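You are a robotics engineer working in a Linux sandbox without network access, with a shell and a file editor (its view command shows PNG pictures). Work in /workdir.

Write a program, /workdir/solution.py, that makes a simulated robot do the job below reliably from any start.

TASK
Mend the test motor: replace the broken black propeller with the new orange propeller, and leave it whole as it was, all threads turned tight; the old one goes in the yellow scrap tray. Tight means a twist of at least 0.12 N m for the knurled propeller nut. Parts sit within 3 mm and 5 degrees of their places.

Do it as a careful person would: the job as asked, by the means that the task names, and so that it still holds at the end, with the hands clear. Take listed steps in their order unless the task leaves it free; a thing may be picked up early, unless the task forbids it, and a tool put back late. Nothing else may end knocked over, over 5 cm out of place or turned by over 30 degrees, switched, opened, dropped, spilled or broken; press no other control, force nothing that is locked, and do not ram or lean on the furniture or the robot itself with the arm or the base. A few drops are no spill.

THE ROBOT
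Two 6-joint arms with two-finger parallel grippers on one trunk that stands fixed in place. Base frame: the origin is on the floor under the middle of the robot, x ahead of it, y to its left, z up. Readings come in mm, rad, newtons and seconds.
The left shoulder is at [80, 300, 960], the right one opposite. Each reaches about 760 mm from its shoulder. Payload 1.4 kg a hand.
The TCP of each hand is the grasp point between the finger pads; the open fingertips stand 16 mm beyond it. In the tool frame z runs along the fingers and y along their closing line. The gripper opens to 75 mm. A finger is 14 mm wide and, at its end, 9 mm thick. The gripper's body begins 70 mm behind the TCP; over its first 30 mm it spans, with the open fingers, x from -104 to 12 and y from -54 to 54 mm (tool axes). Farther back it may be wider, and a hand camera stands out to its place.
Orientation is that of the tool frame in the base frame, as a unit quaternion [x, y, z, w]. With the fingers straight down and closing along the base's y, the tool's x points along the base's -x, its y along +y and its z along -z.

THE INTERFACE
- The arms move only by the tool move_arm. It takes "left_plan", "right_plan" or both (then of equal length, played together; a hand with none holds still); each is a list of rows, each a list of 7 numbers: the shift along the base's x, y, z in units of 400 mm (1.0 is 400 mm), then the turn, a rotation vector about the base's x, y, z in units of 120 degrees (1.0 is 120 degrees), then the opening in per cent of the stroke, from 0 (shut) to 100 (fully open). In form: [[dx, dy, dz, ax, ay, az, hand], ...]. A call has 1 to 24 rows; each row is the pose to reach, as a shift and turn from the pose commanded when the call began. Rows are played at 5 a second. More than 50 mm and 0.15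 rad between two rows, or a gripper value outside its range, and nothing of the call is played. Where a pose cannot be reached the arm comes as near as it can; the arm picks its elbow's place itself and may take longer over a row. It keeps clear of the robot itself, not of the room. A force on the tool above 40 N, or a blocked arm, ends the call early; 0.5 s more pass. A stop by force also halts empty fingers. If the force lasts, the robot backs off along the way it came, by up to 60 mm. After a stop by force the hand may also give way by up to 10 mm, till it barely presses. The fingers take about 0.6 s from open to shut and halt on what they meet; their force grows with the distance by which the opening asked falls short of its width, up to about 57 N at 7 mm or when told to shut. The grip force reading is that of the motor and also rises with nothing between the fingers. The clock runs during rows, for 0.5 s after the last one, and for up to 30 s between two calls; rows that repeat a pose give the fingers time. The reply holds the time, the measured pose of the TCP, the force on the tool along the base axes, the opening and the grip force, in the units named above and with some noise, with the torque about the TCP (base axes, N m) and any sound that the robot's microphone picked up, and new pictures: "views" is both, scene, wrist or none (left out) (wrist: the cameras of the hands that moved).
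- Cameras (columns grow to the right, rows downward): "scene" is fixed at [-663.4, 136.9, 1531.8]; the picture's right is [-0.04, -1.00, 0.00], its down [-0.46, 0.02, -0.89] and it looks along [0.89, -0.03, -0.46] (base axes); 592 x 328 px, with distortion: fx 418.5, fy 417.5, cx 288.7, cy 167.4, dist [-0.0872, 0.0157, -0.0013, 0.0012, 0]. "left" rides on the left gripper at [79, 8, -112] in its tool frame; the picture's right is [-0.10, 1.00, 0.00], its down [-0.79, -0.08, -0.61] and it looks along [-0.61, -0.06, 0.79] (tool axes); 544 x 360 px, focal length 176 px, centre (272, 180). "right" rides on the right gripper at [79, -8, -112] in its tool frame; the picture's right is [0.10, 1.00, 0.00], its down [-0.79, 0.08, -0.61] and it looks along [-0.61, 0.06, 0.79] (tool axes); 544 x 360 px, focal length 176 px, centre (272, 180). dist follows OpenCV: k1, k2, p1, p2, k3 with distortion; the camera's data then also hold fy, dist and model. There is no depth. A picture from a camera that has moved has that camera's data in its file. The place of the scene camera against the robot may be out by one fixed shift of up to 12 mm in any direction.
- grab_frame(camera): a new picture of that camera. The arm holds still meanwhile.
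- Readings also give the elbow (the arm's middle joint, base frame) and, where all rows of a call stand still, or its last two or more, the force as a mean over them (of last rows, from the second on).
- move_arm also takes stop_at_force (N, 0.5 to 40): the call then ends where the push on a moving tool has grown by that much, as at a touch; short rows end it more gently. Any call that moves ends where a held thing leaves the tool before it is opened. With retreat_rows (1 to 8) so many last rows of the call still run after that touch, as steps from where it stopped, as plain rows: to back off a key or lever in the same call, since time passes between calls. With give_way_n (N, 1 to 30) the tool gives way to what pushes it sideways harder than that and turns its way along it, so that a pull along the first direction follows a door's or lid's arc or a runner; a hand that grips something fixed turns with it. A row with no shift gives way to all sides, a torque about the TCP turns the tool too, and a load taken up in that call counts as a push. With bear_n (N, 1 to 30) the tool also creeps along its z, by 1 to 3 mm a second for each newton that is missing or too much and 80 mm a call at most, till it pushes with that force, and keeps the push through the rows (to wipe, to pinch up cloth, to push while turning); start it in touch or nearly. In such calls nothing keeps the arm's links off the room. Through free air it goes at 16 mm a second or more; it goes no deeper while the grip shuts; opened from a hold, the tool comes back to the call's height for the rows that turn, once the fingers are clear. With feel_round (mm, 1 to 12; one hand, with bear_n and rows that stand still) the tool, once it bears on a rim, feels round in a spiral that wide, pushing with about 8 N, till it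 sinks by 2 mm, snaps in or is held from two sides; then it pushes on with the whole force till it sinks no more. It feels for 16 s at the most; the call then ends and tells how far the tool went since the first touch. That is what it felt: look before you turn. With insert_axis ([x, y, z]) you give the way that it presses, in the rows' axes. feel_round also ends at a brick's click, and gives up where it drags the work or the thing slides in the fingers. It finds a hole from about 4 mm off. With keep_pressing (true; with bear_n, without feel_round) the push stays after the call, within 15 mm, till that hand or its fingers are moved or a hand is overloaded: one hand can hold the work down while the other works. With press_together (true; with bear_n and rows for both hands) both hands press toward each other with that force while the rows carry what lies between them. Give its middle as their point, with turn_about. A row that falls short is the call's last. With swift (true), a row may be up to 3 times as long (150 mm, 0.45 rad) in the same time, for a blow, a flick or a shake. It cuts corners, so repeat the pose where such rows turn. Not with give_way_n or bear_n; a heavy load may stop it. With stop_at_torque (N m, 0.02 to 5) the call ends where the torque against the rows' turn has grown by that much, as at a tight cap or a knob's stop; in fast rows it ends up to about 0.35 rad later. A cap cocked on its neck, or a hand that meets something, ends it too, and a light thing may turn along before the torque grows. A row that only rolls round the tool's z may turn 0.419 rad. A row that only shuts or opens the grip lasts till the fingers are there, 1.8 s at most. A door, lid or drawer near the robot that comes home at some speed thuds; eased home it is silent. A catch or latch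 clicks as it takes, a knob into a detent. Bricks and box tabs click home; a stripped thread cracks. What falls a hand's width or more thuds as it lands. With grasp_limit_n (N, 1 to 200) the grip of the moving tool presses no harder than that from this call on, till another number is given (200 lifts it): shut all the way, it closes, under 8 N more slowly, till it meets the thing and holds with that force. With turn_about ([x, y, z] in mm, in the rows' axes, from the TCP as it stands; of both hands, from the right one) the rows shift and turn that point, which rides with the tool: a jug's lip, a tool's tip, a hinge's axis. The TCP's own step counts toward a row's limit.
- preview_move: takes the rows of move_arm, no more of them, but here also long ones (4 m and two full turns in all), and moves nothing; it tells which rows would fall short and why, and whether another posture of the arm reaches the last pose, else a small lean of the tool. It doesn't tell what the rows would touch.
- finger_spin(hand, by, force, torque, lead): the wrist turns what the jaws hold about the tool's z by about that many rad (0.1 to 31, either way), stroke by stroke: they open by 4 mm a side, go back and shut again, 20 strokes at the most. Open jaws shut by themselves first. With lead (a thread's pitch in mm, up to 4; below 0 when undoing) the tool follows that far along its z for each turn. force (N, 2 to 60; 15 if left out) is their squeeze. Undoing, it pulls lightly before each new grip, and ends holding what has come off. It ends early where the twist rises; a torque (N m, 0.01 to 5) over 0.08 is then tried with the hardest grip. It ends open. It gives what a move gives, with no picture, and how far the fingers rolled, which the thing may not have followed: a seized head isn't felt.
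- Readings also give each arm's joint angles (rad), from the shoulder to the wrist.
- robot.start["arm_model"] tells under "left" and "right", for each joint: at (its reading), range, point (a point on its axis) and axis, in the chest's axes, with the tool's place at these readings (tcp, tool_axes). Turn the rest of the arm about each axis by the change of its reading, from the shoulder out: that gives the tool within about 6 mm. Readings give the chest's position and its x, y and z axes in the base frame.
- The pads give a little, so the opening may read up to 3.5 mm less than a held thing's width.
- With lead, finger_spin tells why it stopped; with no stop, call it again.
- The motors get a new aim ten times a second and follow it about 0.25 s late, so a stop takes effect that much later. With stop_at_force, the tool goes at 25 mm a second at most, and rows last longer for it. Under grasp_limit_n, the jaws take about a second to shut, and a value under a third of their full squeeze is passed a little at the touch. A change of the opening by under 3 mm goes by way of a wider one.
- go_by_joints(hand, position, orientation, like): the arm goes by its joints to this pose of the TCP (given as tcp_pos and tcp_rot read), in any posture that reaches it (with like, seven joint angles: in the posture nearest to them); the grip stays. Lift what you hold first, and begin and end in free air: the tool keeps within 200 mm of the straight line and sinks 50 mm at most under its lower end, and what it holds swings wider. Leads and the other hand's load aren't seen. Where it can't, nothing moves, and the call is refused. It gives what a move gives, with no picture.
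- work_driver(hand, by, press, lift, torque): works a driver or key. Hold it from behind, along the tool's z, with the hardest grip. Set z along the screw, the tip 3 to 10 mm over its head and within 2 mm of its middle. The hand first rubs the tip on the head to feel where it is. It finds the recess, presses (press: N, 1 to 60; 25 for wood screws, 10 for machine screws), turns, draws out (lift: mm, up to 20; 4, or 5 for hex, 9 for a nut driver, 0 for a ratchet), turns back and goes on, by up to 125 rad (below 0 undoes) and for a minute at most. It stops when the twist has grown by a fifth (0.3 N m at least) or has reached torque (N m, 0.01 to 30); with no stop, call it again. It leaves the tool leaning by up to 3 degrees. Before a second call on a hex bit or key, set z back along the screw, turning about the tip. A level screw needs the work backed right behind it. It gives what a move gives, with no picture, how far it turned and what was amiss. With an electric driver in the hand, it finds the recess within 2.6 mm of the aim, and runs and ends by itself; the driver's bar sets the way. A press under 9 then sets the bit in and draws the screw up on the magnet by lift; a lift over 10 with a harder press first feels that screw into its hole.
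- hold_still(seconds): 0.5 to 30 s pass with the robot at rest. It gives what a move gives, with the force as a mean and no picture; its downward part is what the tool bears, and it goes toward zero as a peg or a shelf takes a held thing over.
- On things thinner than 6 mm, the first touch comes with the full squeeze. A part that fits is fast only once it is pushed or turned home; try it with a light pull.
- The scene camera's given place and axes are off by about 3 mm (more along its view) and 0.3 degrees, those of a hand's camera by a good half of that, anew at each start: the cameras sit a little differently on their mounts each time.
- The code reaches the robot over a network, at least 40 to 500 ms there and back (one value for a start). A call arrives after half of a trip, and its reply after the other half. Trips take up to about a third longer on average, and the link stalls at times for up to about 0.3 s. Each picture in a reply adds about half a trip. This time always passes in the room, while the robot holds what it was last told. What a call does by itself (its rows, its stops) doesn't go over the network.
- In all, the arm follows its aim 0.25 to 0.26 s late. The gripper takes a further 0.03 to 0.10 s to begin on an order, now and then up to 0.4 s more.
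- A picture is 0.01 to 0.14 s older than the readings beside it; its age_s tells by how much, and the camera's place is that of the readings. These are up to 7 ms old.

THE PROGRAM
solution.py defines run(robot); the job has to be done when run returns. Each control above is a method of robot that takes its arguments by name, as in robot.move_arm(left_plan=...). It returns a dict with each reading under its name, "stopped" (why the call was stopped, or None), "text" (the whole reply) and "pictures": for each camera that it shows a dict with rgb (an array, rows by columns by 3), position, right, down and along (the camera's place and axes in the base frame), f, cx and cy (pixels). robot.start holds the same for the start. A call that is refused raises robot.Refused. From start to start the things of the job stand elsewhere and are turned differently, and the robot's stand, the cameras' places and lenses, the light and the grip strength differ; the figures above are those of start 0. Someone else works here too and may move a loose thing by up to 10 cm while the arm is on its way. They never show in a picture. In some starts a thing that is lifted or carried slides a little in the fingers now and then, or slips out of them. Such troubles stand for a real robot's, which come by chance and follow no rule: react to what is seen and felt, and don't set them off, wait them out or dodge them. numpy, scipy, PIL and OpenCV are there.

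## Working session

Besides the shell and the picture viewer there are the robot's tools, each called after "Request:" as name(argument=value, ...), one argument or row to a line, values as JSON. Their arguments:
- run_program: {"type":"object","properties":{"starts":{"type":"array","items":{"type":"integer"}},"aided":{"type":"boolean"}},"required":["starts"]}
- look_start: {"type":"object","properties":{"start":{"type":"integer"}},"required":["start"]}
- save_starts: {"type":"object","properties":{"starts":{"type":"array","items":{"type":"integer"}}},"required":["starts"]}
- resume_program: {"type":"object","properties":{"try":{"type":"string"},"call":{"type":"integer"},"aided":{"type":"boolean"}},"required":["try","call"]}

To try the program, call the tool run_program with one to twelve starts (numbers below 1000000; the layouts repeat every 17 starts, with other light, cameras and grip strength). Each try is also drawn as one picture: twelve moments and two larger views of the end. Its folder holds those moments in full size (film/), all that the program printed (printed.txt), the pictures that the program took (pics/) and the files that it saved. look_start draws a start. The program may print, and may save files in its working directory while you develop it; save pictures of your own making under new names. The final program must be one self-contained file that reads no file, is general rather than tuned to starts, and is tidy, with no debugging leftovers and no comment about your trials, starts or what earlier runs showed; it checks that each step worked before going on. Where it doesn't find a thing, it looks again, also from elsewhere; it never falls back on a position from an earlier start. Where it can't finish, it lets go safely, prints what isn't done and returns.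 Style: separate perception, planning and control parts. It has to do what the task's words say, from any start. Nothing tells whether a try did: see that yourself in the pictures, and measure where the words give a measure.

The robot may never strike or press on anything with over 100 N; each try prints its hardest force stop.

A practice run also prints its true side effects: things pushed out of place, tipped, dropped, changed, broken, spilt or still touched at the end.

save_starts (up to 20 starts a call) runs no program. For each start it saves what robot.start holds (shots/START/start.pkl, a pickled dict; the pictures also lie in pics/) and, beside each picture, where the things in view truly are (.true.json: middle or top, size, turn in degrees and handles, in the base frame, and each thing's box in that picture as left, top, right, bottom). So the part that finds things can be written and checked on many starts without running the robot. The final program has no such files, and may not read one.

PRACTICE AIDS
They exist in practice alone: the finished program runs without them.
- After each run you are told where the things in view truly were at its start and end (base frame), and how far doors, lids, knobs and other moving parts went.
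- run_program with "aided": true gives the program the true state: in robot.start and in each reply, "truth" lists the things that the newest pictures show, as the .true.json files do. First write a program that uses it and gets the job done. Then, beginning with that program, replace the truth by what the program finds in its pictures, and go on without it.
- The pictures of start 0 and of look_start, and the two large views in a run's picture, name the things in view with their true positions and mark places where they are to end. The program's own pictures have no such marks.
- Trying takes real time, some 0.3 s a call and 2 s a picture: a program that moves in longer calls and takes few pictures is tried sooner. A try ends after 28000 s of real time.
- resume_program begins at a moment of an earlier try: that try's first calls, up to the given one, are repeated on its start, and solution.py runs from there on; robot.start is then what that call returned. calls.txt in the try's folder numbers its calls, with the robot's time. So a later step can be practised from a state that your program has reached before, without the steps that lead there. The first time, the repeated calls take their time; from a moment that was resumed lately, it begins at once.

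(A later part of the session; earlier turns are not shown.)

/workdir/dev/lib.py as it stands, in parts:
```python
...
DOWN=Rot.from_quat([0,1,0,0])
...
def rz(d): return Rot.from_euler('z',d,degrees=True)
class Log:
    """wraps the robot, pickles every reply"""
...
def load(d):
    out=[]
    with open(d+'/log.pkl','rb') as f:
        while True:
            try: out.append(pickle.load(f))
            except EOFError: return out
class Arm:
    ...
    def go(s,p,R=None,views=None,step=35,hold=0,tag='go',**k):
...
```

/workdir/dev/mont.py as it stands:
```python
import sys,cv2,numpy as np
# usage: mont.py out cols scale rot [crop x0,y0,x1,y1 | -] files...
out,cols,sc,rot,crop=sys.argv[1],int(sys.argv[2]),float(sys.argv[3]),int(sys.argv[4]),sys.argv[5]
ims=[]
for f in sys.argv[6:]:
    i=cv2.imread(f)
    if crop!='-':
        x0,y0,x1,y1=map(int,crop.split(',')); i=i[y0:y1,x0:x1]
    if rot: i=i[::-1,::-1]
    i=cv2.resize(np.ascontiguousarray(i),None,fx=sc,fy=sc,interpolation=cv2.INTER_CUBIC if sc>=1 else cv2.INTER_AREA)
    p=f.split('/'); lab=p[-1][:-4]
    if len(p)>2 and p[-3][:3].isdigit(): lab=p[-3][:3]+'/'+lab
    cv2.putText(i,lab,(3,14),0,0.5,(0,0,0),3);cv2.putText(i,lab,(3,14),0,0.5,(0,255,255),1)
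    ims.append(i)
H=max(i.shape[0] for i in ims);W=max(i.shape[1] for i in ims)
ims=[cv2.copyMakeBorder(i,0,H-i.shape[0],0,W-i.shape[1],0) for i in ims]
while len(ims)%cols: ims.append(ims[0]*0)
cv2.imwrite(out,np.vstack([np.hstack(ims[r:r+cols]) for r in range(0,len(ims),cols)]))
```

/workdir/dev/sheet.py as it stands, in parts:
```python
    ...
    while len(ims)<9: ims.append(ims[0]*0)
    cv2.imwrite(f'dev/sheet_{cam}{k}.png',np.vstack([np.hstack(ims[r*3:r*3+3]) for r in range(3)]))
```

```bash
cd /workdir; cat > dev/kin.py <<'E'
import numpy as np
from scipy.spatial.transform import Rotation as Rot
J=[0,1,3,4,5,6]
def rodr(w):
    t=np.linalg.norm(w)
    if t<1e-12: return np.eye(3)
    k=w/t;K=np.array([[0,-k[2],k[1]],[k[2],0,-k[0]],[-k[1],k[0],0]])
    return np.eye(3)+np.sin(t)*K+(1-np.cos(t))*K@K
class Kin:
    def __init__(s,start,side):
        m=start['arm_model'][side]; o=np.array(start['chest position'],float)
        s.at=np.array(m['at'])[J]; s.rng=np.array(m['range'])[J]
        s.pt=np.array(m['point'])[J]+o; s.ax=np.array(m['axis'])[J]; s.ax/=np.linalg.norm(s.ax,axis=1)[:,None]
        s.tcp=np.array(m['tcp'])+o; s.R0=Rot.from_matrix(np.array(m['tool_axes']).T).as_matrix()
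    def fk(s,q,full=False):
        R=np.eye(3);t=np.zeros(3);P=[];A=[]
        for i in range(6):
            P.append(R@s.pt[i]+t);A.append(R@s.ax[i])
            r=rodr(s.ax[i]*(q[i]-s.at[i])); t=t+R@(s.pt[i]-r@s.pt[i]); R=R@r
        p=R@s.tcp+t;R=R@s.R0
        return (p,R,np.array(P),np.array(A)) if full else (p,R)
    def jac(s,q):
        p,R,P,A=s.fk(q,True); return np.vstack([np.cross(A,p-P).T,A.T])
    def ik(s,p,R,q=None):
        q=s.at.copy() if q is None else np.array(q,float)
        W=np.array([1,1,1,200,200,200.])
        for _ in range(60):
            pp,RR=s.fk(q); e=np.r_[p-pp,Rot.from_matrix(R@RR.T).as_rotvec()]*W
            if np.linalg.norm(e)<0.01: break
            Jm=s.jac(q)*W[:,None]; d=np.linalg.solve(Jm.T@Jm+4*np.eye(6),Jm.T@e); q=q+d*min(1,0.3/np.abs(d).max())
        return q,np.linalg.norm(e)
    def margin(s,q): return np.minimum(q-s.rng[:,0],s.rng[:,1]-q)
E
cat > dev/t1.py <<'E'
import sys; sys.path.insert(0,'/workdir/dev')
from lib import *; from kin import *
np.set_printoptions(suppress=True,precision=2,linewidth=200)
L=load('runs/004_start4')
for side in('left','right'):
    K=Kin(L[0][2],side); E=[]
    for n,kw,r in L[1:]:
        q=np.array(r[side+'_joint angles'])[J]; p,R=K.fk(q)
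        E.append(np.r_[p-r[side+'_tcp_pos'],np.degrees((Rot.from_matrix(R)*Rot.from_quat(r[side+'_tcp_rot']).inv()).as_rotvec())])
    print(side,np.abs(E).max(0),np.std(E,0))
K=Kin(L[0][2],'left')
for p in [(400,40,855),(400,40,930),(400,40,980),(450,-160,855),(450,-160,930),(361,205,855),(361,205,930),(634,-79,775),(584,179,775),(584,179,850),(439,-284,775),(500,150,780)]:
    s=''
    for yaw in (-90,0,90):
        q,e=K.ik(np.array(p,float),(rz(yaw)*DOWN).as_matrix()); s+=f' | {q} {e:.0f}'
    print(p,s)
E
python3 dev/t1.py; grep -c . runs/004_start4/printed.txt; head -32 runs/004_start4/printed.txt | cut -c1-150
```

```text
left [0.61 0.59 0.53 0.12 0.16 0.19] [0.27 0.23 0.25 0.05 0.07 0.06]
right [0.74 0.83 0.49 0.12 0.2  0.14] [0.31 0.2  0.18 0.05 0.06 0.04]
(400, 40, 855)  | [ 0.73  0.8   1.21  1.13  1.57 -0.84] 0 | [0.6  0.83 1.15 1.16 1.57 0.6 ] 0 | [0.57 0.58 1.57 0.99 1.57 2.14] 0
(400, 40, 930)  | [ 0.73  0.77  0.95  1.42  1.57 -0.84] 0 | [0.6  0.82 0.87 1.45 1.57 0.6 ] 0 | [0.57 0.52 1.37 1.26 1.57 2.14] 0
(400, 40, 980)  | [ 0.73  0.86  0.6   1.68  1.57 -0.84] 0 | [0.6  0.96 0.41 1.77 1.57 0.6 ] 0 | [0.57 0.53 1.16 1.46 1.57 2.14] 0
(450, -160, 855)  | [ 0.91  1.41  0.11  1.6   1.57 -0.64] 116 | [0.81 1.43 0.07 1.63 1.57 0.81] 110 | [0.82 1.27 0.35 1.51 1.57 2.39] 51
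(450, -160, 930)  | [ 0.91  1.34  0.04  1.75  1.57 -0.62] 135 | [0.81 1.34 0.02 1.76 1.57 0.81] 129 | [0.82 1.25 0.15 1.73 1.57 2.39] 74
(361, 205, 855)  | [ 0.43  0.33  1.95  0.86  1.57 -1.14] 0 | [0.27 0.42 1.82 0.9  1.57 0.27] 0 | [0.17 0.24 2.07 0.83 1.57 1.74] 0
(361, 205, 930)  | [ 0.43  0.24  1.75  1.15  1.57 -1.14] 0 | [0.27 0.34 1.62 1.18 1.57 0.27] 0 | [0.17 0.15 1.87 1.13 1.57 1.74] 0
(634, -79, 775)  | [ 0.63  1.37  0.47  1.28  1.57 -0.84] 180 | [0.54 1.39 0.43 1.31 1.57 0.54] 188 | [0.52 1.51 0.18 1.43 1.57 2.05] 132
(584, 179, 775)  | [ 0.3   1.6  -0.03  1.57  1.57 -1.27] 15 | [0.21 1.37 0.45 1.32 1.57 0.21] 46 | [0.15 1.35 0.48 1.32 1.57 1.72] 0
(584, 179, 850)  | [ 0.31  1.21  0.48  1.45  1.57 -1.27] 28 | [0.21 1.25 0.43 1.46 1.57 0.21] 59 | [0.15 1.27 0.33 1.53 1.57 1.72] 12
(439, -284, 775)  | [ 1.02  1.49  0.23  1.33  1.57 -0.49] 184 | [0.93 1.5  0.2  1.41 1.57 0.94] 184 | [0.95 1.47 0.27 1.38 1.57 2.5 ] 125
(500, 150, 780)  | [ 0.42  1.    1.14  1.    1.57 -1.16] 0 | [0.3  1.14 0.88 1.13 1.57 0.3 ] 0 | [0.24 0.88 1.37 0.89 1.57 1.81] 0
66
go t 1.2 p [393.8 299.1 959.2] err [-3.2 -0.8 -7. ] [ 0.5  1.  -0.6] F [-0.5, 0.3, -1.8] M [0.01, -0.03, -0.03] op 75.1 0.0 None
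go t 3.6 p [398.6  57.7 962.1] err [-1.4 17.7  2.1] [-0.7 -0.3  0.1] F [-0.4, 1.1, -0.4] M [0.01, 0.02, -0.02] op 75.1 0.3 None
     left hand out of reach, approached as far as the arm can: row 8 (row 8: joint 4 at its end (1 is at the shoulder); short by 17.0 mm and 0.0 rad)
go t 4.5 p [401.4  57.5 957.7] err [-34.5  32.6  11.5] [ 4.6 -7.9 25.6] F [-5.2, 2.2, -2.9] M [0.01, -0.01, 0.03] op 75.1 0.0 None
     left hand out of reach, approached as far as the arm can: row 1 (row 1: joint 4 at its end (1 is at the shoulder); short by 6.0 mm and 0.052 rad)
go t 7.1 p [330.4  89.4 960.1] err [-31.8  29.1   8.2] [ 2.3 -7.5 25.4] F [2.3, -1.1, 1.0] M [0.0, 0.04, -0.01] op 75.1 0.0 None
go t 10.4 p [362.2  44.5 956.3] err [-34.1  33.8  11.1] [-2.1 -8.2 26. ] F [-2.4, 1.9, -1.2] M [0.04, -0.02, -0.01] op 75.1 0.0 None
go t 12.0 p [364.1  70.2 931.7] err [-35.9  30.2   6.7] [-5.8 -6.2 25.4] F [1.6, -1.3, 0.1] M [0.0, 0.02, -0.01] op 75.1 0.1 None
go t 16.1 p [351.6  45.3 978.8] err [-30.6  32.4   5.3] [ 7.7 -4.8 21.3] F [2.3, -1.6, 1.8] M [0.0, -0.02, -0.03] op 75.1 0.0 None
     left hand out of reach, approached as far as the arm can: row 17 (row 17: joint 4 at its end (1 is at the shoulder); short by 4.0 mm and 0.052 ra
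go t 19.3 p [386.6  81.4 975.6] err [-35.5  32.4   4.7] [-6.8 -5.7 21.4] F [1.4, -1.1, 1.2] M [0.04, -0.04, 0.02] op 75.1 0.1 None
go t 22.4 p [330.6  88.4 974.8] err [-34.4  37.1   7.2] [-7.7 -0.2 22.7] F [-1.5, 1.8, 0.1] M [0.0, 0.01, 0.03] op 75.1 0.0 None
go t 26.0 p [362.6  72.1 932.7] err [-37.4  32.1   7.7] [ 1.1 -8.5 21. ] F [-2.4, 1.3, -0.9] M [-0.03, 0.0, -0.01] op 75.1 0.0 None
go t 28.9 p [388.6  51.3 973.5] err [-34.4  36.    8.4] [-8.5 -6.1 21.6] F [-2.2, 2.1, -1.2] M [-0.01, -0.01, 0.04] op 75.1 0.0 None
go t 30.7 p [393.4 103.4 952.6] err [-35.5  33.3   4. ] [-10.2   2.   20.8] F [3.0, -1.7, 1.2] M [0.01, 0.06, 0.04] op 75.1 0.0 None
go t 32.0 p [383.5 100.2 943.4] err [-34.1  33.4   4.3] [-9.8  1.7 20.5] F [1.9, -1.2, 0.9] M [0.04, 0.04, -0.03] op 75.1 0.0 None
go t 33.8 p [364.7  75.4 931.7] err [-35.3  35.4   6.7] [-6.6 -5.9 22.1] F [-3.4, 2.8, -1.8] M [-0.01, -0.03, 0.02] op 75.1 0.1 None
go t 37.7 p [325.8  88.7 970.5] err [-36.2  34.8  -0.5] [ 4.6 -6.5 21.8] F [1.3, -1.0, -0.2] M [-0.01, -0.01, 0.0] op 75.1 0.0 None
go t 39.2 p [342.6  95.  944.8] err [-37.   33.5   9.2] [ 8.3 -7.4 20.9] F [-3.5, 1.6, -1.2] M [0.01, -0.01, 0.03] op 75.1 0.1 None
go t 41.0 p [337.8  63.9 943.8] err [-35.4  33.9   3. ] [ -0.6 -10.1  20.6] F [0.8, 1.2, -0.3] M [0.0, 0.0, -0.02] op 75.1 0.1 None
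go t 42.9 p [363.7  73.7 933.1] err [-36.3  33.7   8.1] [ 3.7 -8.7 22.1] F [-2.6, 1.5, -0.7] M [0.03, -0.05, 0.02] op 75.1 0.0 None
go t 46.5 p [381.8  86.  946.4] err [-36.2  33.7  -0.2] [-5.9 -2.2 22.4] F [1.3, -1.9, 0.4] M [0.03, 0.0, 0.01] op 75.1 0.1 None
go t 50.9 p [352.1  77.7 942.6] err [-35.2  34.2   7.8] [ 6.  -8.2 20.8] F [-2.0, 2.7, -2.1] M [-0.02, 0.01, 0.01] op 75.1 0.0 None
go t 52.7 p [333.   51.3 966.8] err [-32.9  30.7   3.6] [ 2.3 -5.4 22.4] F [0.9, -1.1, 0.9] M [-0.03, 0.0, 0.02] op 75.1 0.1 None
go t 55.0 p [363.2  74.  933.1] err [-36.8  34.    8.1] [ 4.  -8.2 21.9] F [-1.8, 0.6, -0.8] M [0.0, -0.03, 0.01] op 75.1 0.1 None
go t 56.6 p [353.7  70.2 952. ] err [-35.5  34.3   8.6] [  1.  -10.7  21.4] F [-2.7, 3.2, 0.6] M [-0.06, -0.02, 0.02] op 75.1 0.2 None
go t 60.0 p [351.2  56.4 958.3] err [-33.9  31.4   4.5] [-5.9  3.2 22.7] F [1.1, -1.7, 1.1] M [0.05, -0.03, 0.04] op 75.1 0.0 None
go t 63.5 p [362.4  72.3 968.1] err [-37.6  32.3   8.1] [ 3.1 -8.  21.1] F [-2.0, 0.9, -0.8] M [-0.07, 0.03, 0.0] op 75.1 0.1 None
go t 66.0 p [312.  383.9 973.3] err [-35.   34.    7.1] [ 4.  -7.3 21.8] F [0.5, 0.4, 0.5] M [-0.01, -0.02, 0.06] op 75.1 0.2 None
go t 67.2 p [ 396.9 -300.1  959.2] err [-0.1 -0.3 -5.5] [-0.2  0.9  0.5] F [0.5, 0.4, -2.0] M [0.0, -0.01, 0.04] op 75.0 0.0 None
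go t 69.6 p [399.3 -53.4 961.4] err [ -0.7 -93.4   1.4] [ 0.9 -0.6  0.1] F [3.3, 1.5, 0.6] M [-0.03, 0.02, 0.04] op 75.0 0.0 None
     right hand out of reach, approached as far as the arm can: row 8 (row 8: joint 4 at its end (1 is at the shoulder); short by 24.0 mm and 0.0 rad)
```

```bash
cd /workdir; P=runs/004_start8/pics; ls $P | grep png | tr '\n' ' '; python3 dev/mont.py dev/m.png 4 0.9 1 - $(ls $P/*_left.png | sed -n '2,9p') $(ls $P/*_right.png | sed -n '2,9p')
```

```text
000_left.png 000_right.png 000_scene.png 002_left.png 003_left.png 004_left.png 006_left.png 007_left.png 008_left.png 010_left.png 011_left.png 013_left.png 014_left.png 016_left.png 017_left.png 018_left.png 020_left.png 021_left.png 023_left.png 024_left.png 025_left.png 027_left.png 028_left.png 030_left.png 031_left.png 032_left.png 038_right.png 039_right.png 040_right.png 042_right.png 043_right.png 045_right.png 046_right.png 048_right.png 049_right.png 050_right.png 052_right.png 053_right.png 055_right.png 056_right.png 058_right.png 059_right.png 060_right.png 062_right.png 063_right.png 064_right.png 065_right.png 066_right.png 068_right.png 
```

View /workdir/dev/m.png

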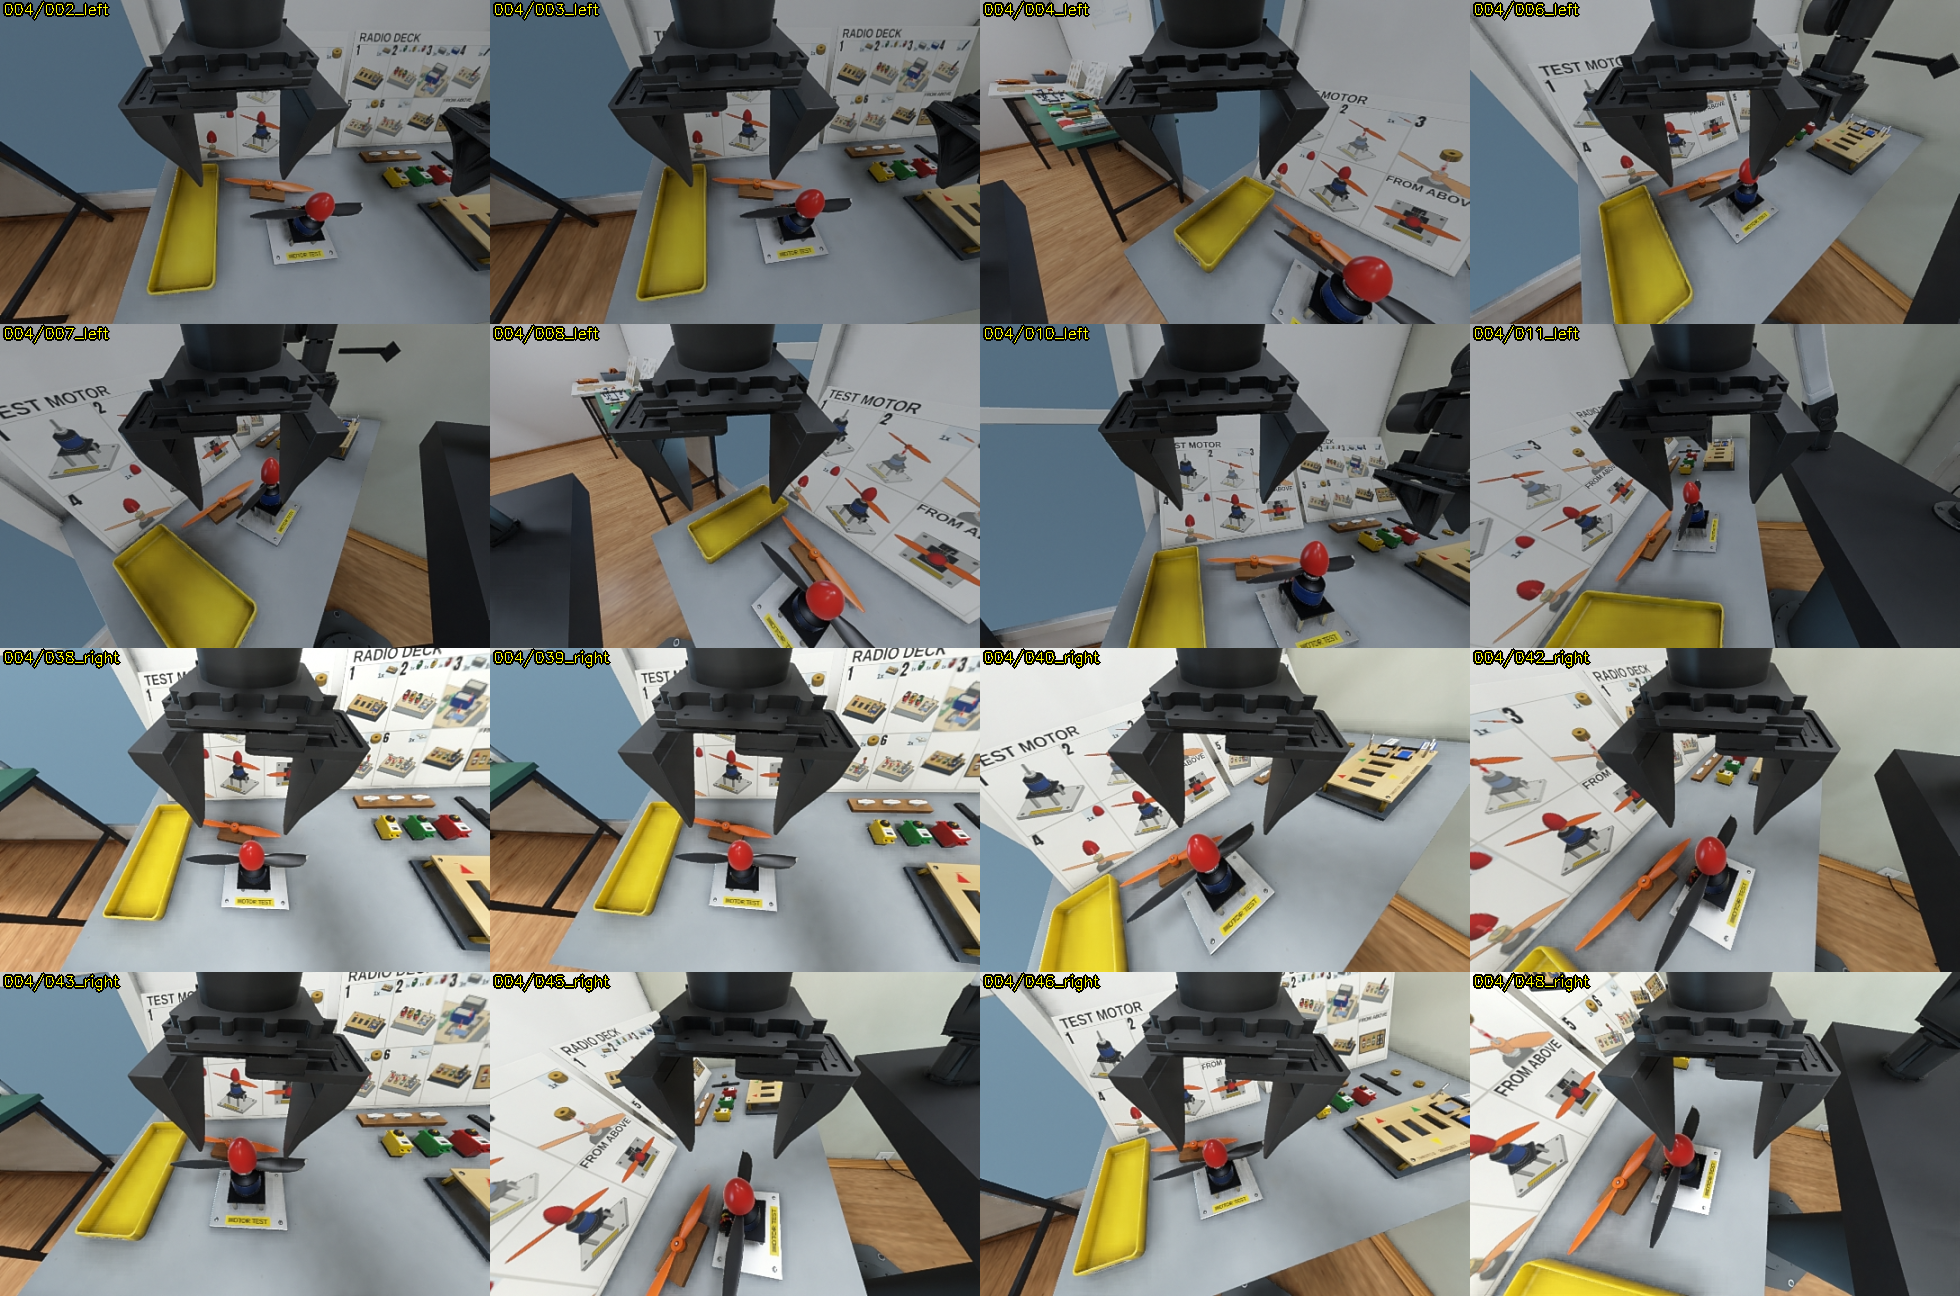

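```bash
cd /workdir; python3 - <<'E'
import pickle,numpy as np
from scipy.spatial.transform import Rotation as Rot
np.set_printoptions(suppress=True,precision=3,linewidth=200)
for s in range(0,17,3):
    d=pickle.load(open(f'shots/{s}/start.pkl','rb'))
    for c in('left','right'):
        p=d['pictures'][c];R=Rot.from_quat(d[c+'_tcp_rot']).as_matrix()
        print(s,c,p['f'],p['cx'],p['cy'],p.get('dist'),R.T@(p['position']-np.array(d[c+'_tcp_pos'])),R.T@p['right'],R.T@p['along'])
    p=d['pictures']['scene'];print('   scene',p['f'],p['rgb'].shape,p.get('dist'))
E
cat > dev/ba.py <<'E'
import sys; sys.path.insert(0,'/workdir/dev')
from lib import *; from kin import *
import cv2
np.set_printoptions(suppress=True,precision=2,linewidth=200)
def camR(p): return Rot.from_matrix(np.c_[p['right'],p['down'],p['along']]).as_matrix()
def views(d,side):
    return [(r['pictures'][side],r) for n,kw,r in load(d)[1:] if side in r.get('pictures',{}) and side+'_tcp_pos' in r]
def gmask(V):
    S=np.array([cv2.cvtColor(p['rgb'],cv2.COLOR_RGB2GRAY) for p,r in V]).astype(float)
    m=(np.percentile(S,90,axis=0)<95).astype(np.uint8)
    return cv2.dilate(cv2.morphologyEx(m,cv2.MORPH_CLOSE,np.ones((9,9))),np.ones((11,11)))
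def tracks(V):
    m=gmask(V); sift=cv2.SIFT_create(1500,contrastThreshold=0.02,enable_precise_upscale=True)
    F=[]
    for p,r in V:
        g=cv2.cvtColor(p['rgb'],cv2.COLOR_RGB2GRAY); k,d=sift.detectAndCompute(g,(1-m)*255)
        d=np.sqrt(d/d.sum(1,keepdims=True))
        F.append((np.array([x.pt for x in k]),d))
    par={}
    def find(a):
        while par.setdefault(a,a)!=a: a=par[a]
        return a
    for i in range(len(V)):
        for j in range(i):
            S=F[i][1]@F[j][1].T; D=np.sqrt(np.maximum(2-2*S,0)); o=np.argsort(D,1)[:,:2]; a=np.arange(len(D))
            ok=(D[a,o[:,0]]<0.75*D[a,o[:,1]])&(D.argmin(0)[o[:,0]]==a)
            a=a[ok];b=o[ok,0]
            if len(a)<25: continue
            f=V[i][0]['f'];c=[272,180]
            E,inl=cv2.findEssentialMat((F[i][0][a]-c)/f,(F[j][0][b]-c)/f,np.eye(3),cv2.RANSAC,0.999,0.7/f)
            if inl is None or inl.sum()<22: continue
            for x,y in zip(a[inl[:,0]>0],b[inl[:,0]>0]):
                par[find((i,tuple(F[i][0][x].round(2))))]=find((j,tuple(F[j][0][y].round(2))))
    T={}
    for a in list(par): T.setdefault(find(a),[]).append(a)
    return [t for t in T.values() if len(t)>=3 and len({x[0] for x in t})==len(t)]
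def skew(v):
    z=np.zeros(len(v)); return np.stack([np.stack([z,-v[:,2],v[:,1]],1),np.stack([v[:,2],z,-v[:,0]],1),np.stack([-v[:,1],v[:,0],z],1)],1)
def solve(V,T,c=(271.5,179.5)):
    ci=np.array([x[0] for t in T for x in t]);pi=np.array([k for k,t in enumerate(T) for x in t]);uv=np.array([x[1] for t in T for x in t],float)
    f=V[0][0]['f']; C0=np.array([p['position'] for p,r in V]);R0=np.array([camR(p) for p,r in V]);C=C0.copy();R=R0.copy();n=len(V);m=len(T)
    xy=(uv-c)/f
    d=np.einsum('nij,nj->ni',R[ci],np.c_[xy,np.ones(len(xy))]);d/=np.linalg.norm(d,axis=1)[:,None]
    M=np.eye(3)-d[:,:,None]*d[:,None,:]; A=np.zeros((m,3,3));b=np.zeros((m,3))
    np.add.at(A,pi,M+0.01*np.eye(3));np.add.at(b,pi,np.einsum('nij,nj->ni',M,C[ci])+0.01*(C[ci]+450*d));X=np.linalg.solve(A,b[...,None])[...,0];X0=X.copy()
    for it in range(60):
        sc=max(0.4,10*0.85**it)
        v=X[pi]-C[ci];Y=np.einsum('nji,nj->ni',R[ci],v);z=np.maximum(Y[:,2],30);e=(xy-Y[:,:2]/z[:,None])*f
        w=1/(1+(e**2).sum(1)/sc**2)*(Y[:,2]>30)/0.3**2
        Jp=np.zeros((len(e),2,3));Jp[:,0,0]=Jp[:,1,1]=f/z;Jp[:,:,2]=-f*Y[:,:2]/z[:,None]**2
        JX=Jp@R[ci].transpose(0,2,1);Jc=np.concatenate([-JX,JX@skew(v)],2)
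        U=np.zeros((n,6,6));np.add.at(U,ci,w[:,None,None]*Jc.transpose(0,2,1)@Jc)
        Vv=np.zeros((m,3,3))+np.eye(3)/150**2;np.add.at(Vv,pi,w[:,None,None]*JX.transpose(0,2,1)@JX)
        W=np.zeros((m,n,6,3));W[pi,ci]=w[:,None,None]*Jc.transpose(0,2,1)@JX;W=W.reshape(m,n*6,3)
        gc=np.zeros((n,6));np.add.at(gc,ci,np.einsum('nij,ni->nj',Jc,e*w[:,None]));gp=np.zeros((m,3));np.add.at(gp,pi,np.einsum('nij,ni->nj',JX,e*w[:,None]))
        P=np.array([1/10**2]*3+[1/0.1**2]*3);U+=np.diag(P);gc+=P*np.c_[C0-C,Rot.from_matrix(R0@R.transpose(0,2,1)).as_rotvec()]
        Vi=np.linalg.inv(Vv);WV=W@Vi
        S=-np.einsum('mik,mjk->ij',WV,W,optimize=True)
        for i in range(n): S[6*i:6*i+6,6*i:6*i+6]+=U[i]
        dc=np.linalg.solve(S,gc.ravel()-np.einsum('mik,mk->i',WV,gp));dX=np.einsum('mij,mj->mi',Vi,gp-np.einsum('mik,i->mk',W,dc))
        dc=dc.reshape(n,6);C+=dc[:,:3];R=Rot.from_rotvec(dc[:,3:]).as_matrix()@R;X+=dX
    en=np.linalg.norm(e,axis=1)
    print('pts',m,'obs',len(e),'median',np.median(en).round(3),'inl',(en<1).mean().round(2),'per view',np.bincount(ci[en<1],minlength=n))
    return C,R,X,np.bincount(ci[en<1],minlength=n)
if __name__=='__main__':
    for d in sys.argv[1:]:
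        for side in('left','right'):
            V=views(d,side)
            if len(V)<5: continue
            T=tracks(V);C,R,X,cnt=solve(V,T)
            pickle.dump((C,R,X,cnt),open(f'{d}/ba_{side}.pkl','wb'))
E
time python3 dev/ba.py runs/004_start4 runs/004_start8
```

```text
0 left 175.6 272.0 180.0 None [  78.747    7.694 -114.015] [-0.098  0.995 -0.001] [-0.609 -0.059  0.791]
0 right 175.6 272.0 180.0 None [  79.014   -7.241 -112.781] [ 0.097  0.995 -0.   ] [-0.609  0.06   0.791]
   scene 418.5 (328, 592, 3) [-0.087  0.016 -0.001  0.001  0.   ]
3 left 175.6 272.0 180.0 None [  78.746    7.82  -113.501] [-0.097  0.995  0.001] [-0.607 -0.06   0.792]
3 right 175.6 272.0 180.0 None [  79.417   -8.114 -112.592] [ 0.098  0.995 -0.001] [-0.609  0.061  0.791]
   scene 418.5 (328, 592, 3) [-0.087  0.016 -0.001  0.001  0.   ]
6 left 175.6 272.0 180.0 None [  79.011    7.739 -113.633] [-0.096  0.995  0.   ] [-0.61  -0.059  0.79 ]
6 right 175.6 272.0 180.0 None [  78.565   -7.34  -112.978] [0.097 0.995 0.001] [-0.609  0.058  0.791]
   scene 418.5 (328, 592, 3) [-0.087  0.016 -0.001  0.001  0.   ]
9 left 175.6 272.0 180.0 None [  79.123    7.623 -113.125] [-0.098  0.995  0.   ] [-0.61 -0.06  0.79]
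9 right 175.6 272.0 180.0 None [  79.025   -7.687 -113.27 ] [0.099 0.995 0.001] [-0.608  0.06   0.792]
   scene 418.5 (328, 592, 3) [-0.087  0.016 -0.001  0.001  0.   ]
12 left 175.6 272.0 180.0 None [  78.939    7.931 -113.673] [-0.096  0.996  0.   ] [-0.611 -0.059  0.79 ]
12 right 175.6 272.0 180.0 None [  79.064   -8.018 -112.971] [0.099 0.995 0.003] [-0.61   0.058  0.79 ]
   scene 418.5 (328, 592, 3) [-0.087  0.016 -0.001  0.001  0.   ]
15 left 175.6 272.0 180.0 None [  78.952    7.97  -113.569] [-0.098  0.995  0.001] [-0.61  -0.061  0.79 ]
15 right 175.6 272.0 180.0 None [  78.844   -8.268 -112.527] [0.098 0.995 0.001] [-0.61   0.059  0.79 ]
   scene 418.5 (328, 592, 3) [-0.087  0.016 -0.001  0.001  0.   ]
pts 950 obs 4399 median 0.177 inl 0.91 per view [229 214 206  80 149 173 145 105 247 147 113 112 150 231 217 166 205 139 227 173 213 243 113]
pts 995 obs 4827 median 0.151 inl 0.91 per view [236 241  37 159 235 195 114 216 100 182   0 126 255  34 315 325 126 279 301 274 191 171 283]
pts 642 obs 2804 median 0.168 inl 0.92 per view [147 131 155  54  83 118  75  66 159  95  97  60  94 145 157 107 126  79 156 129 120 154  65]
pts 775 obs 3801 median 0.137 inl 0.92 per view [191 174  24 121 176 136  80 201  89 131   0  94 221   0 254 247 106 233 244 235 203 128 210]
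real	0m47.398s
user	1m21.934s
sys	0m1.991s
```

```bash
cd /workdir; cat > dev/t2.py <<'E'
from ba import *
from scipy.optimize import least_squares
def gravity(K,q):
    p,R,P,A=K.fk(q,True)
    # lumped masses: upper arm, forearm, wrist, hand
    ms=[(1.0,(P[1]+P[2])/2,1),(1.0,(P[2]+P[3])/2,2),(0.4,P[4],3),(0.35,P[5],4),(0.6,p+R@np.array([-35,0,-95.]),5)]
    t=np.zeros(6)
    for m,c,k in ms:
        for i in range(k+1): t[i]+=A[i]@np.cross((c-P[i])/1000,[0,0,-9.81*m])
    return t
for d in sys.argv[1:]:
  for side in('left','right'):
    V=views(d,side);C,R,X,cnt=pickle.load(open(f'{d}/ba_{side}.pkl','rb'));L=load(d);K=Kin(L[0][2],side)
    Q=np.array([np.array(r[side+'_joint angles'])[J] for p,r in V]);C0=np.array([p['position'] for p,r in V]);R0=np.array([camR(p) for p,r in V])
    G=np.array([gravity(K,q) for q in Q]); ok=cnt>50
    Qa=np.array([np.array(r[side+'_joint angles'])[J] for n,kw,r in L if 'left_tcp_pos' in r])
    dQ=np.sign(np.diff(np.vstack([Q[:1],Q]),axis=0))
    FK=[K.fk(q,True) for q in Q]
    def model(x,mode):
        out=[]
        for i,q in enumerate(Q):
            dq=x[:6]+(x[13:19]*G[i] if mode>0 else 0)+(x[19:25]*dQ[i] if mode>1 else 0)+(x[25:31]*np.tanh(G[i]/0.05) if mode>2 else 0)
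            p1,R1=K.fk(q+dq);p0,Ra=FK[i][:2];D=R1@Ra.T
            c=p1+D@(C0[i]-p0);Rc=D@R0[i]
            Rg=rodr(x[6:9]);cb=Rg@(C[i]-C.mean(0))*(1+x[12])+C.mean(0)+x[9:12]
            out.append(np.r_[cb-c,np.degrees(Rot.from_matrix(Rg@R[i]@Rc.T).as_rotvec())])
        return np.array(out)[ok]
    print(d,side,'raw',np.sqrt((model(np.zeros(31),0)**2).mean(0)))
    for mode in range(4):
        s=least_squares(lambda x:np.r_[(model(x,mode)*[1,1,1,5,5,5]).ravel(),x[:6]/0.05,x[13:]/0.03],np.zeros(31),x_scale='jac')
        x=s.x;print(' mode',mode,'rms',np.sqrt((model(x,mode)**2).mean(0)),'off',np.degrees(x[:6]),'sc %.3f'%x[12], 'comp',np.degrees(x[13:19]) if mode else '','bl',np.degrees(x[19:25]) if mode>1 else '', np.degrees(x[25:31]) if mode>2 else '')
E
cd dev; python3 t2.py ../runs/004_start4 ../runs/004_start8
```

```text
../runs/004_start4 left raw [2.3  3.11 1.63 0.45 0.33 0.85]
 mode 0 rms [1.74 1.18 0.59 0.11 0.14 0.17] off [-0.    0.15  0.51  0.47  3.43 -1.39] sc 0.036 comp  bl  
 mode 1 rms [1.5  1.09 0.49 0.13 0.13 0.15] off [ 0.   -0.96  0.62  1.18  3.31 -1.76] sc 0.036 comp [ 0.    0.05 -0.15  1.06 -0.96  0.06] bl  
 mode 2 rms [1.3  0.86 0.49 0.11 0.1  0.12] off [ 0.   -0.17  0.37  1.02  3.35 -1.84] sc 0.034 comp [ 0.    0.05 -0.11  1.03 -0.79 -0.02] bl [-0.18 -0.04 -0.03 -0.01 -0.06 -0.07] 
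 mode 3 rms [1.28 0.86 0.5  0.11 0.1  0.12] off [-0.   -0.07  0.27  0.71  3.38 -1.84] sc 0.034 comp [ 0.    0.05 -0.11  0.92 -0.56 -0.  ] bl [-0.18 -0.04 -0.03 -0.02 -0.06 -0.07] [ 0.   -0.02  0.1   0.26 -0.04 -0.1 ]
../runs/004_start4 right raw [1.68 0.87 1.69 0.35 0.42 0.51]
 mode 0 rms [1.26 1.13 1.61 0.13 0.36 0.17] off [ 0.   -2.15  1.09  0.26 -2.69  0.08] sc 0.012 comp  bl  
 mode 1 rms [1.26 1.15 1.21 0.14 0.22 0.18] off [ 0.   -2.24  5.7   0.88 -2.5   0.13] sc 0.018 comp [-0.    0.01 -1.    2.32  0.32  0.51] bl  
 mode 2 rms [1.22 1.02 1.11 0.13 0.23 0.11] off [ 0.   -1.18  4.91  0.83 -2.8   0.09] sc 0.017 comp [ 0.    0.03 -0.87  2.23  1.19  0.44] bl [-0.13 -0.06 -0.02  0.01  0.05 -0.04] 
 mode 3 rms [1.15 0.98 1.13 0.13 0.23 0.1 ] off [-0.   -0.7   3.96  0.83 -2.27  0.02] sc 0.018 comp [-0.    0.02 -0.97  2.34  1.57  0.04] bl [-0.13 -0.05 -0.02  0.01  0.05 -0.02] [-0.   -0.25  1.43 -0.01 -0.05  0.77]
../runs/004_start8 left raw [2.26 0.78 2.7  0.38 0.36 0.78]
 mode 0 rms [2.35 0.99 1.34 0.15 0.17 0.22] off [ 0.   -1.43  1.58 -4.39  1.15  0.74] sc 0.005 comp  bl  
 mode 1 rms [2.19 1.01 1.15 0.12 0.16 0.2 ] off [-0.   -1.21 -2.4  -3.72  0.86  0.55] sc 0.009 comp [0.   0.11 0.71 0.26 1.27 0.04] bl  
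 mode 2 rms [1.95 0.85 1.1  0.11 0.16 0.14] off [-0.    0.09 -2.74 -4.02  0.85  0.39] sc 0.007 comp [ 0.    0.1   0.8   0.34  1.56 -0.06] bl [-0.2  -0.05 -0.12 -0.01 -0.09 -0.09] 
 mode 3 rms [1.93 0.84 1.09 0.11 0.16 0.14] off [-0.    0.17 -2.19 -4.28  0.86  0.41] sc 0.007 comp [-0.    0.09  0.85  0.21  0.93 -0.01] bl [-0.2  -0.05 -0.12 -0.01 -0.09 -0.09] [-0.    0.06 -0.79  0.24  0.1  -0.18]
../runs/004_start8 right raw [2.21 1.79 2.83 0.92 1.04 0.87]
 mode 0 rms [2.31 1.5  2.96 0.18 0.6  0.21] off [ 0.   -2.67  2.52 -4.71 -4.33  2.46] sc 0.005 comp  bl  
 mode 1 rms [2.47 1.58 2.3  0.12 0.45 0.22] off [ 0.   -3.25 11.66 -3.98 -4.07  2.52] sc 0.014 comp [-0.   -0.01 -1.94  3.57 -0.29  0.79] bl  
 mode 2 rms [2.52 1.39 2.2  0.13 0.45 0.16] off [ 0.   -2.13 11.01 -4.07 -4.3   2.43] sc 0.011 comp [ 0.   -0.02 -1.85  3.44  0.84  0.72] bl [-0.12 -0.02  0.02  0.04  0.09 -0.08] 
 mode 3 rms [2.42 1.34 2.2  0.14 0.46 0.13] off [-0.   -1.44  8.79 -4.09 -3.52  2.31] sc 0.013 comp [ 0.   -0.04 -2.04  3.7   1.77  0.06] bl [-0.12 -0.01  0.03  0.03  0.08 -0.06] [ 0.   -0.52  3.16 -0.02 -0.13  1.17]
```

```bash
cd /workdir/dev; python3 - <<'E'
s=open('t2.py').read()
s=s.replace("c=p1+D@(C0[i]-p0);Rc=D@R0[i]","c=p1+D@(C0[i]-p0)+R1@x[31:34];Rc=D@R0[i]@rodr(x[34:37])")
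s=s.replace("np.zeros(31)","np.zeros(37)").replace("x[13:]/0.03]","x[13:31]/0.03,x[31:34]/2,x[34:]/0.003]").replace("range(4)","range(3)").replace("x_scale='jac'","x_scale='jac',loss='soft_l1'")
s=s.replace("'sc %.3f'%x[12]","'sc %.3f'%x[12],'mount',x[31:34]")
s+="    if side=='right' and d[-1]=='8': print(np.c_[model(x,mode),cnt[ok],Q[ok]])\n"
open('t2.py','w').write(s)
E
python3 t2.py ../runs/004_start4 ../runs/004_start8
```

```text
../runs/004_start4 left raw [2.3  3.11 1.63 0.45 0.33 0.85]
 mode 0 rms [0.55 0.74 0.51 0.07 0.15 0.13] off [-0.09  0.73  0.31  0.39  3.35 -1.72] sc 0.047 mount [ 1.56 -2.55 -0.76] comp  bl  
 mode 1 rms [0.54 0.7  0.43 0.06 0.08 0.13] off [-0.06  0.53  0.7   0.9   3.23 -1.75] sc 0.048 mount [ 1.76 -2.28  0.3 ] comp [ 0.    0.05 -0.14  0.93  0.61  0.11] bl  
 mode 2 rms [0.41 0.37 0.43 0.04 0.07 0.08] off [ 0.03  0.66  0.55  1.1   3.32 -1.81] sc 0.044 mount [ 1.24 -2.18 -0.55] comp [-0.    0.06 -0.17  0.9   0.38  0.06] bl [-0.14 -0.06 -0.02 -0.02 -0.06 -0.05] 
../runs/004_start4 right raw [1.68 0.87 1.69 0.35 0.42 0.51]
 mode 0 rms [0.89 0.74 1.45 0.09 0.16 0.19] off [ 0.06 -1.13  0.63  0.98 -2.34 -0.24] sc 0.012 mount [-0.25 -1.97 -0.44] comp  bl  
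 mode 1 rms [0.7  0.61 1.11 0.08 0.07 0.18] off [ 0.05 -1.64  6.9   1.25 -2.57 -0.22] sc 0.028 mount [ 0.94 -2.45  0.19] comp [ 0.    0.03 -1.26  2.3   0.74  0.09] bl  
 mode 2 rms [0.63 0.6  1.   0.08 0.07 0.1 ] off [ 0.05 -0.72  4.91  1.28 -2.67 -0.2 ] sc 0.022 mount [ 0.19 -2.13 -1.19] comp [ 0.    0.02 -0.94  1.9   0.88  0.07] bl [-0.13 -0.06 -0.03  0.01  0.   -0.04] 
../runs/004_start8 left raw [2.26 0.78 2.7  0.38 0.36 0.78]
 mode 0 rms [0.6  0.82 1.24 0.11 0.13 0.18] off [-0.17 -0.06  0.93 -4.09  1.11  0.54] sc 0.009 mount [ 0.9  -3.59 -1.12] comp  bl  
 mode 1 rms [0.59 0.78 1.08 0.11 0.1  0.17] off [-0.2   0.71 -2.21 -4.05  0.83  0.58] sc 0.015 mount [ 1.5  -3.44  0.31] comp [-0.    0.06  0.64 -0.1   1.71  0.06] bl  
 mode 2 rms [0.44 0.72 1.07 0.09 0.11 0.1 ] off [-0.09  1.14 -2.31 -4.    0.87  0.49] sc 0.011 mount [ 0.78 -3.2  -0.64] comp [-0.    0.06  0.64 -0.03  1.86  0.  ] bl [-0.13 -0.06 -0.09 -0.02 -0.07 -0.06] 
../runs/004_start8 right raw [2.21 1.79 2.83 0.92 1.04 0.87]
 mode 0 rms [0.69 0.67 2.47 0.1  0.23 0.2 ] off [-0.02 -0.72  0.38 -2.38 -3.75  1.79] sc -0.024 mount [-4.57 -3.42  0.8 ] comp  bl  
 mode 1 rms [0.61 0.57 2.2  0.08 0.17 0.19] off [-0.   -1.22  6.86 -2.45 -4.06  2.08] sc -0.007 mount [-3.19 -4.15  1.27] comp [-0.   -0.   -1.32  2.4   0.09 -0.04] bl  
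 mode 2 rms [0.75 0.52 1.86 0.1  0.16 0.09] off [ 0.01 -0.01  5.73 -2.44 -4.11  2.08] sc -0.018 mount [-4.2  -3.69 -0.  ] comp [ 0.   -0.06 -1.2   2.    0.41 -0.04] bl [-0.12 -0.04  0.04  0.05  0.01 -0.07] 
[[  0.69  -0.39   3.59   0.13   0.15  -0.04 191.     0.56   0.76   0.84   1.54   1.56   0.55]
 [  0.16  -0.28   3.21  -0.     0.26  -0.06 174.     0.56   0.77   0.83   1.53   1.56   0.51]
 [ -0.75   0.16  -2.08  -0.05  -0.08  -0.12 121.     0.57   0.53   1.36   1.25   1.75   1.72]
 [  0.56  -0.24   3.08  -0.1    0.03  -0.05 176.     0.58   0.53   1.38   1.12   1.6    0.55]
 [ -0.14   0.29  -1.01   0.19   0.03  -0.1  136.     0.59   0.39   1.5    1.19   1.83   2.04]
 [  1.78   0.13   4.28  -0.16   0.2    0.02  80.     0.55   0.41   1.44   1.2    1.56   0.87]
 [  0.29  -0.08  -0.24  -0.03  -0.12   0.12 201.     0.53   0.42   1.6    1.16   1.46   1.94]
 [ -0.95   0.15  -0.94  -0.09  -0.34   0.04  89.     0.54   0.45   1.58   1.09   1.59   1.5 ]
 [  0.02   0.34   3.06   0.11  -0.15   0.06 131.     0.45   0.43   1.57   0.92   1.52   0.46]
 [ -1.04   0.35  -0.93  -0.01  -0.27  -0.07  94.     0.59   0.48   1.45   1.26   1.74   1.58]
 [  0.52   0.09   0.23   0.03  -0.09   0.07 221.     0.56   0.41   1.62   1.12   1.64   2.05]
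 [  0.34   0.06   0.09   0.15  -0.08   0.1  254.     0.49   0.5    1.4    1.3    1.53   2.04]
 [ -0.8    0.73   0.05   0.13   0.1    0.2  247.     0.49   0.49   1.41   1.29   1.53   2.05]
 [ -0.52   0.39   0.39  -0.06  -0.17   0.09 106.     0.47   0.85   1.07   1.53   1.35   1.7 ]
 [  0.46  -0.41  -0.2    0.14   0.05  -0.06 233.     0.54   0.71   1.11   1.53   1.52   2.05]
 [  0.71  -1.07  -0.95   0.02   0.14  -0.11 244.     0.54   0.71   1.11   1.53   1.53   2.  ]
 [  0.91  -1.1   -0.31  -0.01   0.16  -0.13 235.     0.54   0.69   1.15   1.51   1.53   2.05]
 [ -0.79  -0.32  -0.55  -0.03  -0.1    0.11 203.     0.53   0.73   1.1    1.53   1.47   1.85]
 [ -1.09   1.15  -0.17   0.03  -0.25  -0.12 128.     0.53   0.7    1.15   1.52   1.66   1.53]
 [ -0.25  -0.14  -0.55   0.01   0.07   0.03 210.     0.5    0.63   1.26   1.33   1.57   2.02]]
```

```bash
cd /workdir; cat > solution.py <<'E'
import sys; sys.path.insert(0,'/workdir/dev')
from lib import *; from kin import *
import io,contextlib
def run(robot):
  with open('out.txt','w') as f, contextlib.redirect_stdout(f):
    robot=Log(robot)
    side='right'; K=Kin(robot.start,side); a=Arm(robot,side)
    rng=np.random.default_rng(1); rec=[]
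    q0,_=K.ik(np.array([380,-130,925.]),(rz(40)*DOWN).as_matrix())
    def goq(q,hold=1):
        p,R=K.fk(q); a.go(p,Rot.from_matrix(R),hold=hold); rec.append((q.copy(),np.array(a.last[side+'_joint angles'])[J],a.p,a.R.as_quat(),a.last[side+'_contact_force'],a.last[side+'_moment']))
    a.go(a.cp+[0,0,40]); goq(q0)
    # triangular ramps in all joints
    for k in list(range(1,9))+list(range(7,-9,-1))+list(range(-7,1)): goq(q0+0.006*k*np.array([1,1,1,2,2,2]))
    for i in range(30): goq(q0+rng.normal(0,0.03,6)*[1,.6,.6,1,1,2])
    goq(q0,hold=10); goq(q0,hold=20)
    pickle.dump(rec,open('rec.pkl','wb'))
E
cat > dev/t3.py <<'E'
import sys,pickle,numpy as np
sys.path.insert(0,'/workdir/dev')
from lib import *; from kin import *
np.set_printoptions(suppress=True,precision=1,linewidth=200)
d=sys.argv[1];rec=pickle.load(open(d+'/rec.pkl','rb'));K=Kin(load(d)[0][2],'right')
q0=rec[0][0];prev=rec[0][1]
for i,(qc,qm,p,R,F,M) in enumerate(rec):
    q2,_=K.ik(p,Rot.from_quat(R).as_matrix(),qm)
    if i<34 and i%2==0 or 34<i<50 or i>62: print(i,'cmd',(qc-q0)*1000,'moved',(qm-prev)*1000,'lag',(qc-qm)*1000,F)
    prev=qm
E
```

```text
(no output)
```

Request:
run_program(
  starts=[8],
)

```text
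start 8: the program ran to its end; ended at 82 s after 66 calls; force stops 0; side effects: none; picture: runs/005_start8/film.png
truly, at the start (base frame, mm): orange propeller middle [501.0, -16.0, 771.0], turned -102.0 degrees; red nose cone middle [400.0, -60.0, 871.0], turned -90.0 degrees; broken black propeller middle [400.0, -50.0, 843.0], turned -90.0 degrees; scrap tray top [450.0, 150.0, 744.0], turned -90.0 degrees; yellow servo middle [505.0, -340.0, 763.0], turned -93.0 degrees; green servo middle [505.0, -400.0, 763.0], turned -88.0 degrees; plywood deck middle [375.0, -470.0, 781.0], turned -90.0 degrees; yellow scrap tray middle [450.0, 150.0, 755.0], turned -90.0 degrees; red servo middle [505.0, -460.0, 763.0], turned -86.0 degrees; white servo horn middle [590.0, -345.0, 757.0], turned -90.0 degrees; horn holder middle [590.0, -400.0, 748.0], turned -90.0 degrees; black clamp strap middle [545.0, -560.0, 747.0], turned -87.0 degrees; propeller holder middle [501.0, -16.0, 759.0], turned -102.0 degrees; grey receiver middle [410.0, -645.0, 752.0], turned -94.0 degrees; blue radio battery middle [340.0, -645.0, 752.0], turned -85.0 degrees; radio deck leaflet middle [734.0, -470.0, 873.0], turned -90.0 degrees
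truly, at the end (base frame, mm): orange propeller middle [501.0, -16.0, 771.0], turned -102.0 degrees; red nose cone middle [400.0, -60.0, 871.0], turned -90.0 degrees; broken black propeller middle [400.0, -50.0, 843.0], turned -90.0 degrees; scrap tray top [450.0, 150.0, 744.0], turned -90.0 degrees; yellow scrap tray middle [450.0, 150.0, 755.0], turned -90.0 degrees; propeller holder middle [501.0, -16.0, 759.0], turned -102.0 degrees; yellow servo middle [505.0, -340.0, 763.0], turned -93.0 degrees; green servo middle [505.0, -400.0, 763.0], turned -88.0 degrees; white servo horn middle [590.0, -345.0, 757.0], turned -90.0 degrees; propeller leaflet middle [706.0, -18.0, 873.0], turned -90.0 degrees; plywood deck middle [375.0, -470.0, 781.0], turned -90.0 degrees; white servo horn middle [590.0, -400.0, 757.0], turned -90.0 degrees; horn holder middle [590.0, -400.0, 748.0], turned -90.0 degrees
```

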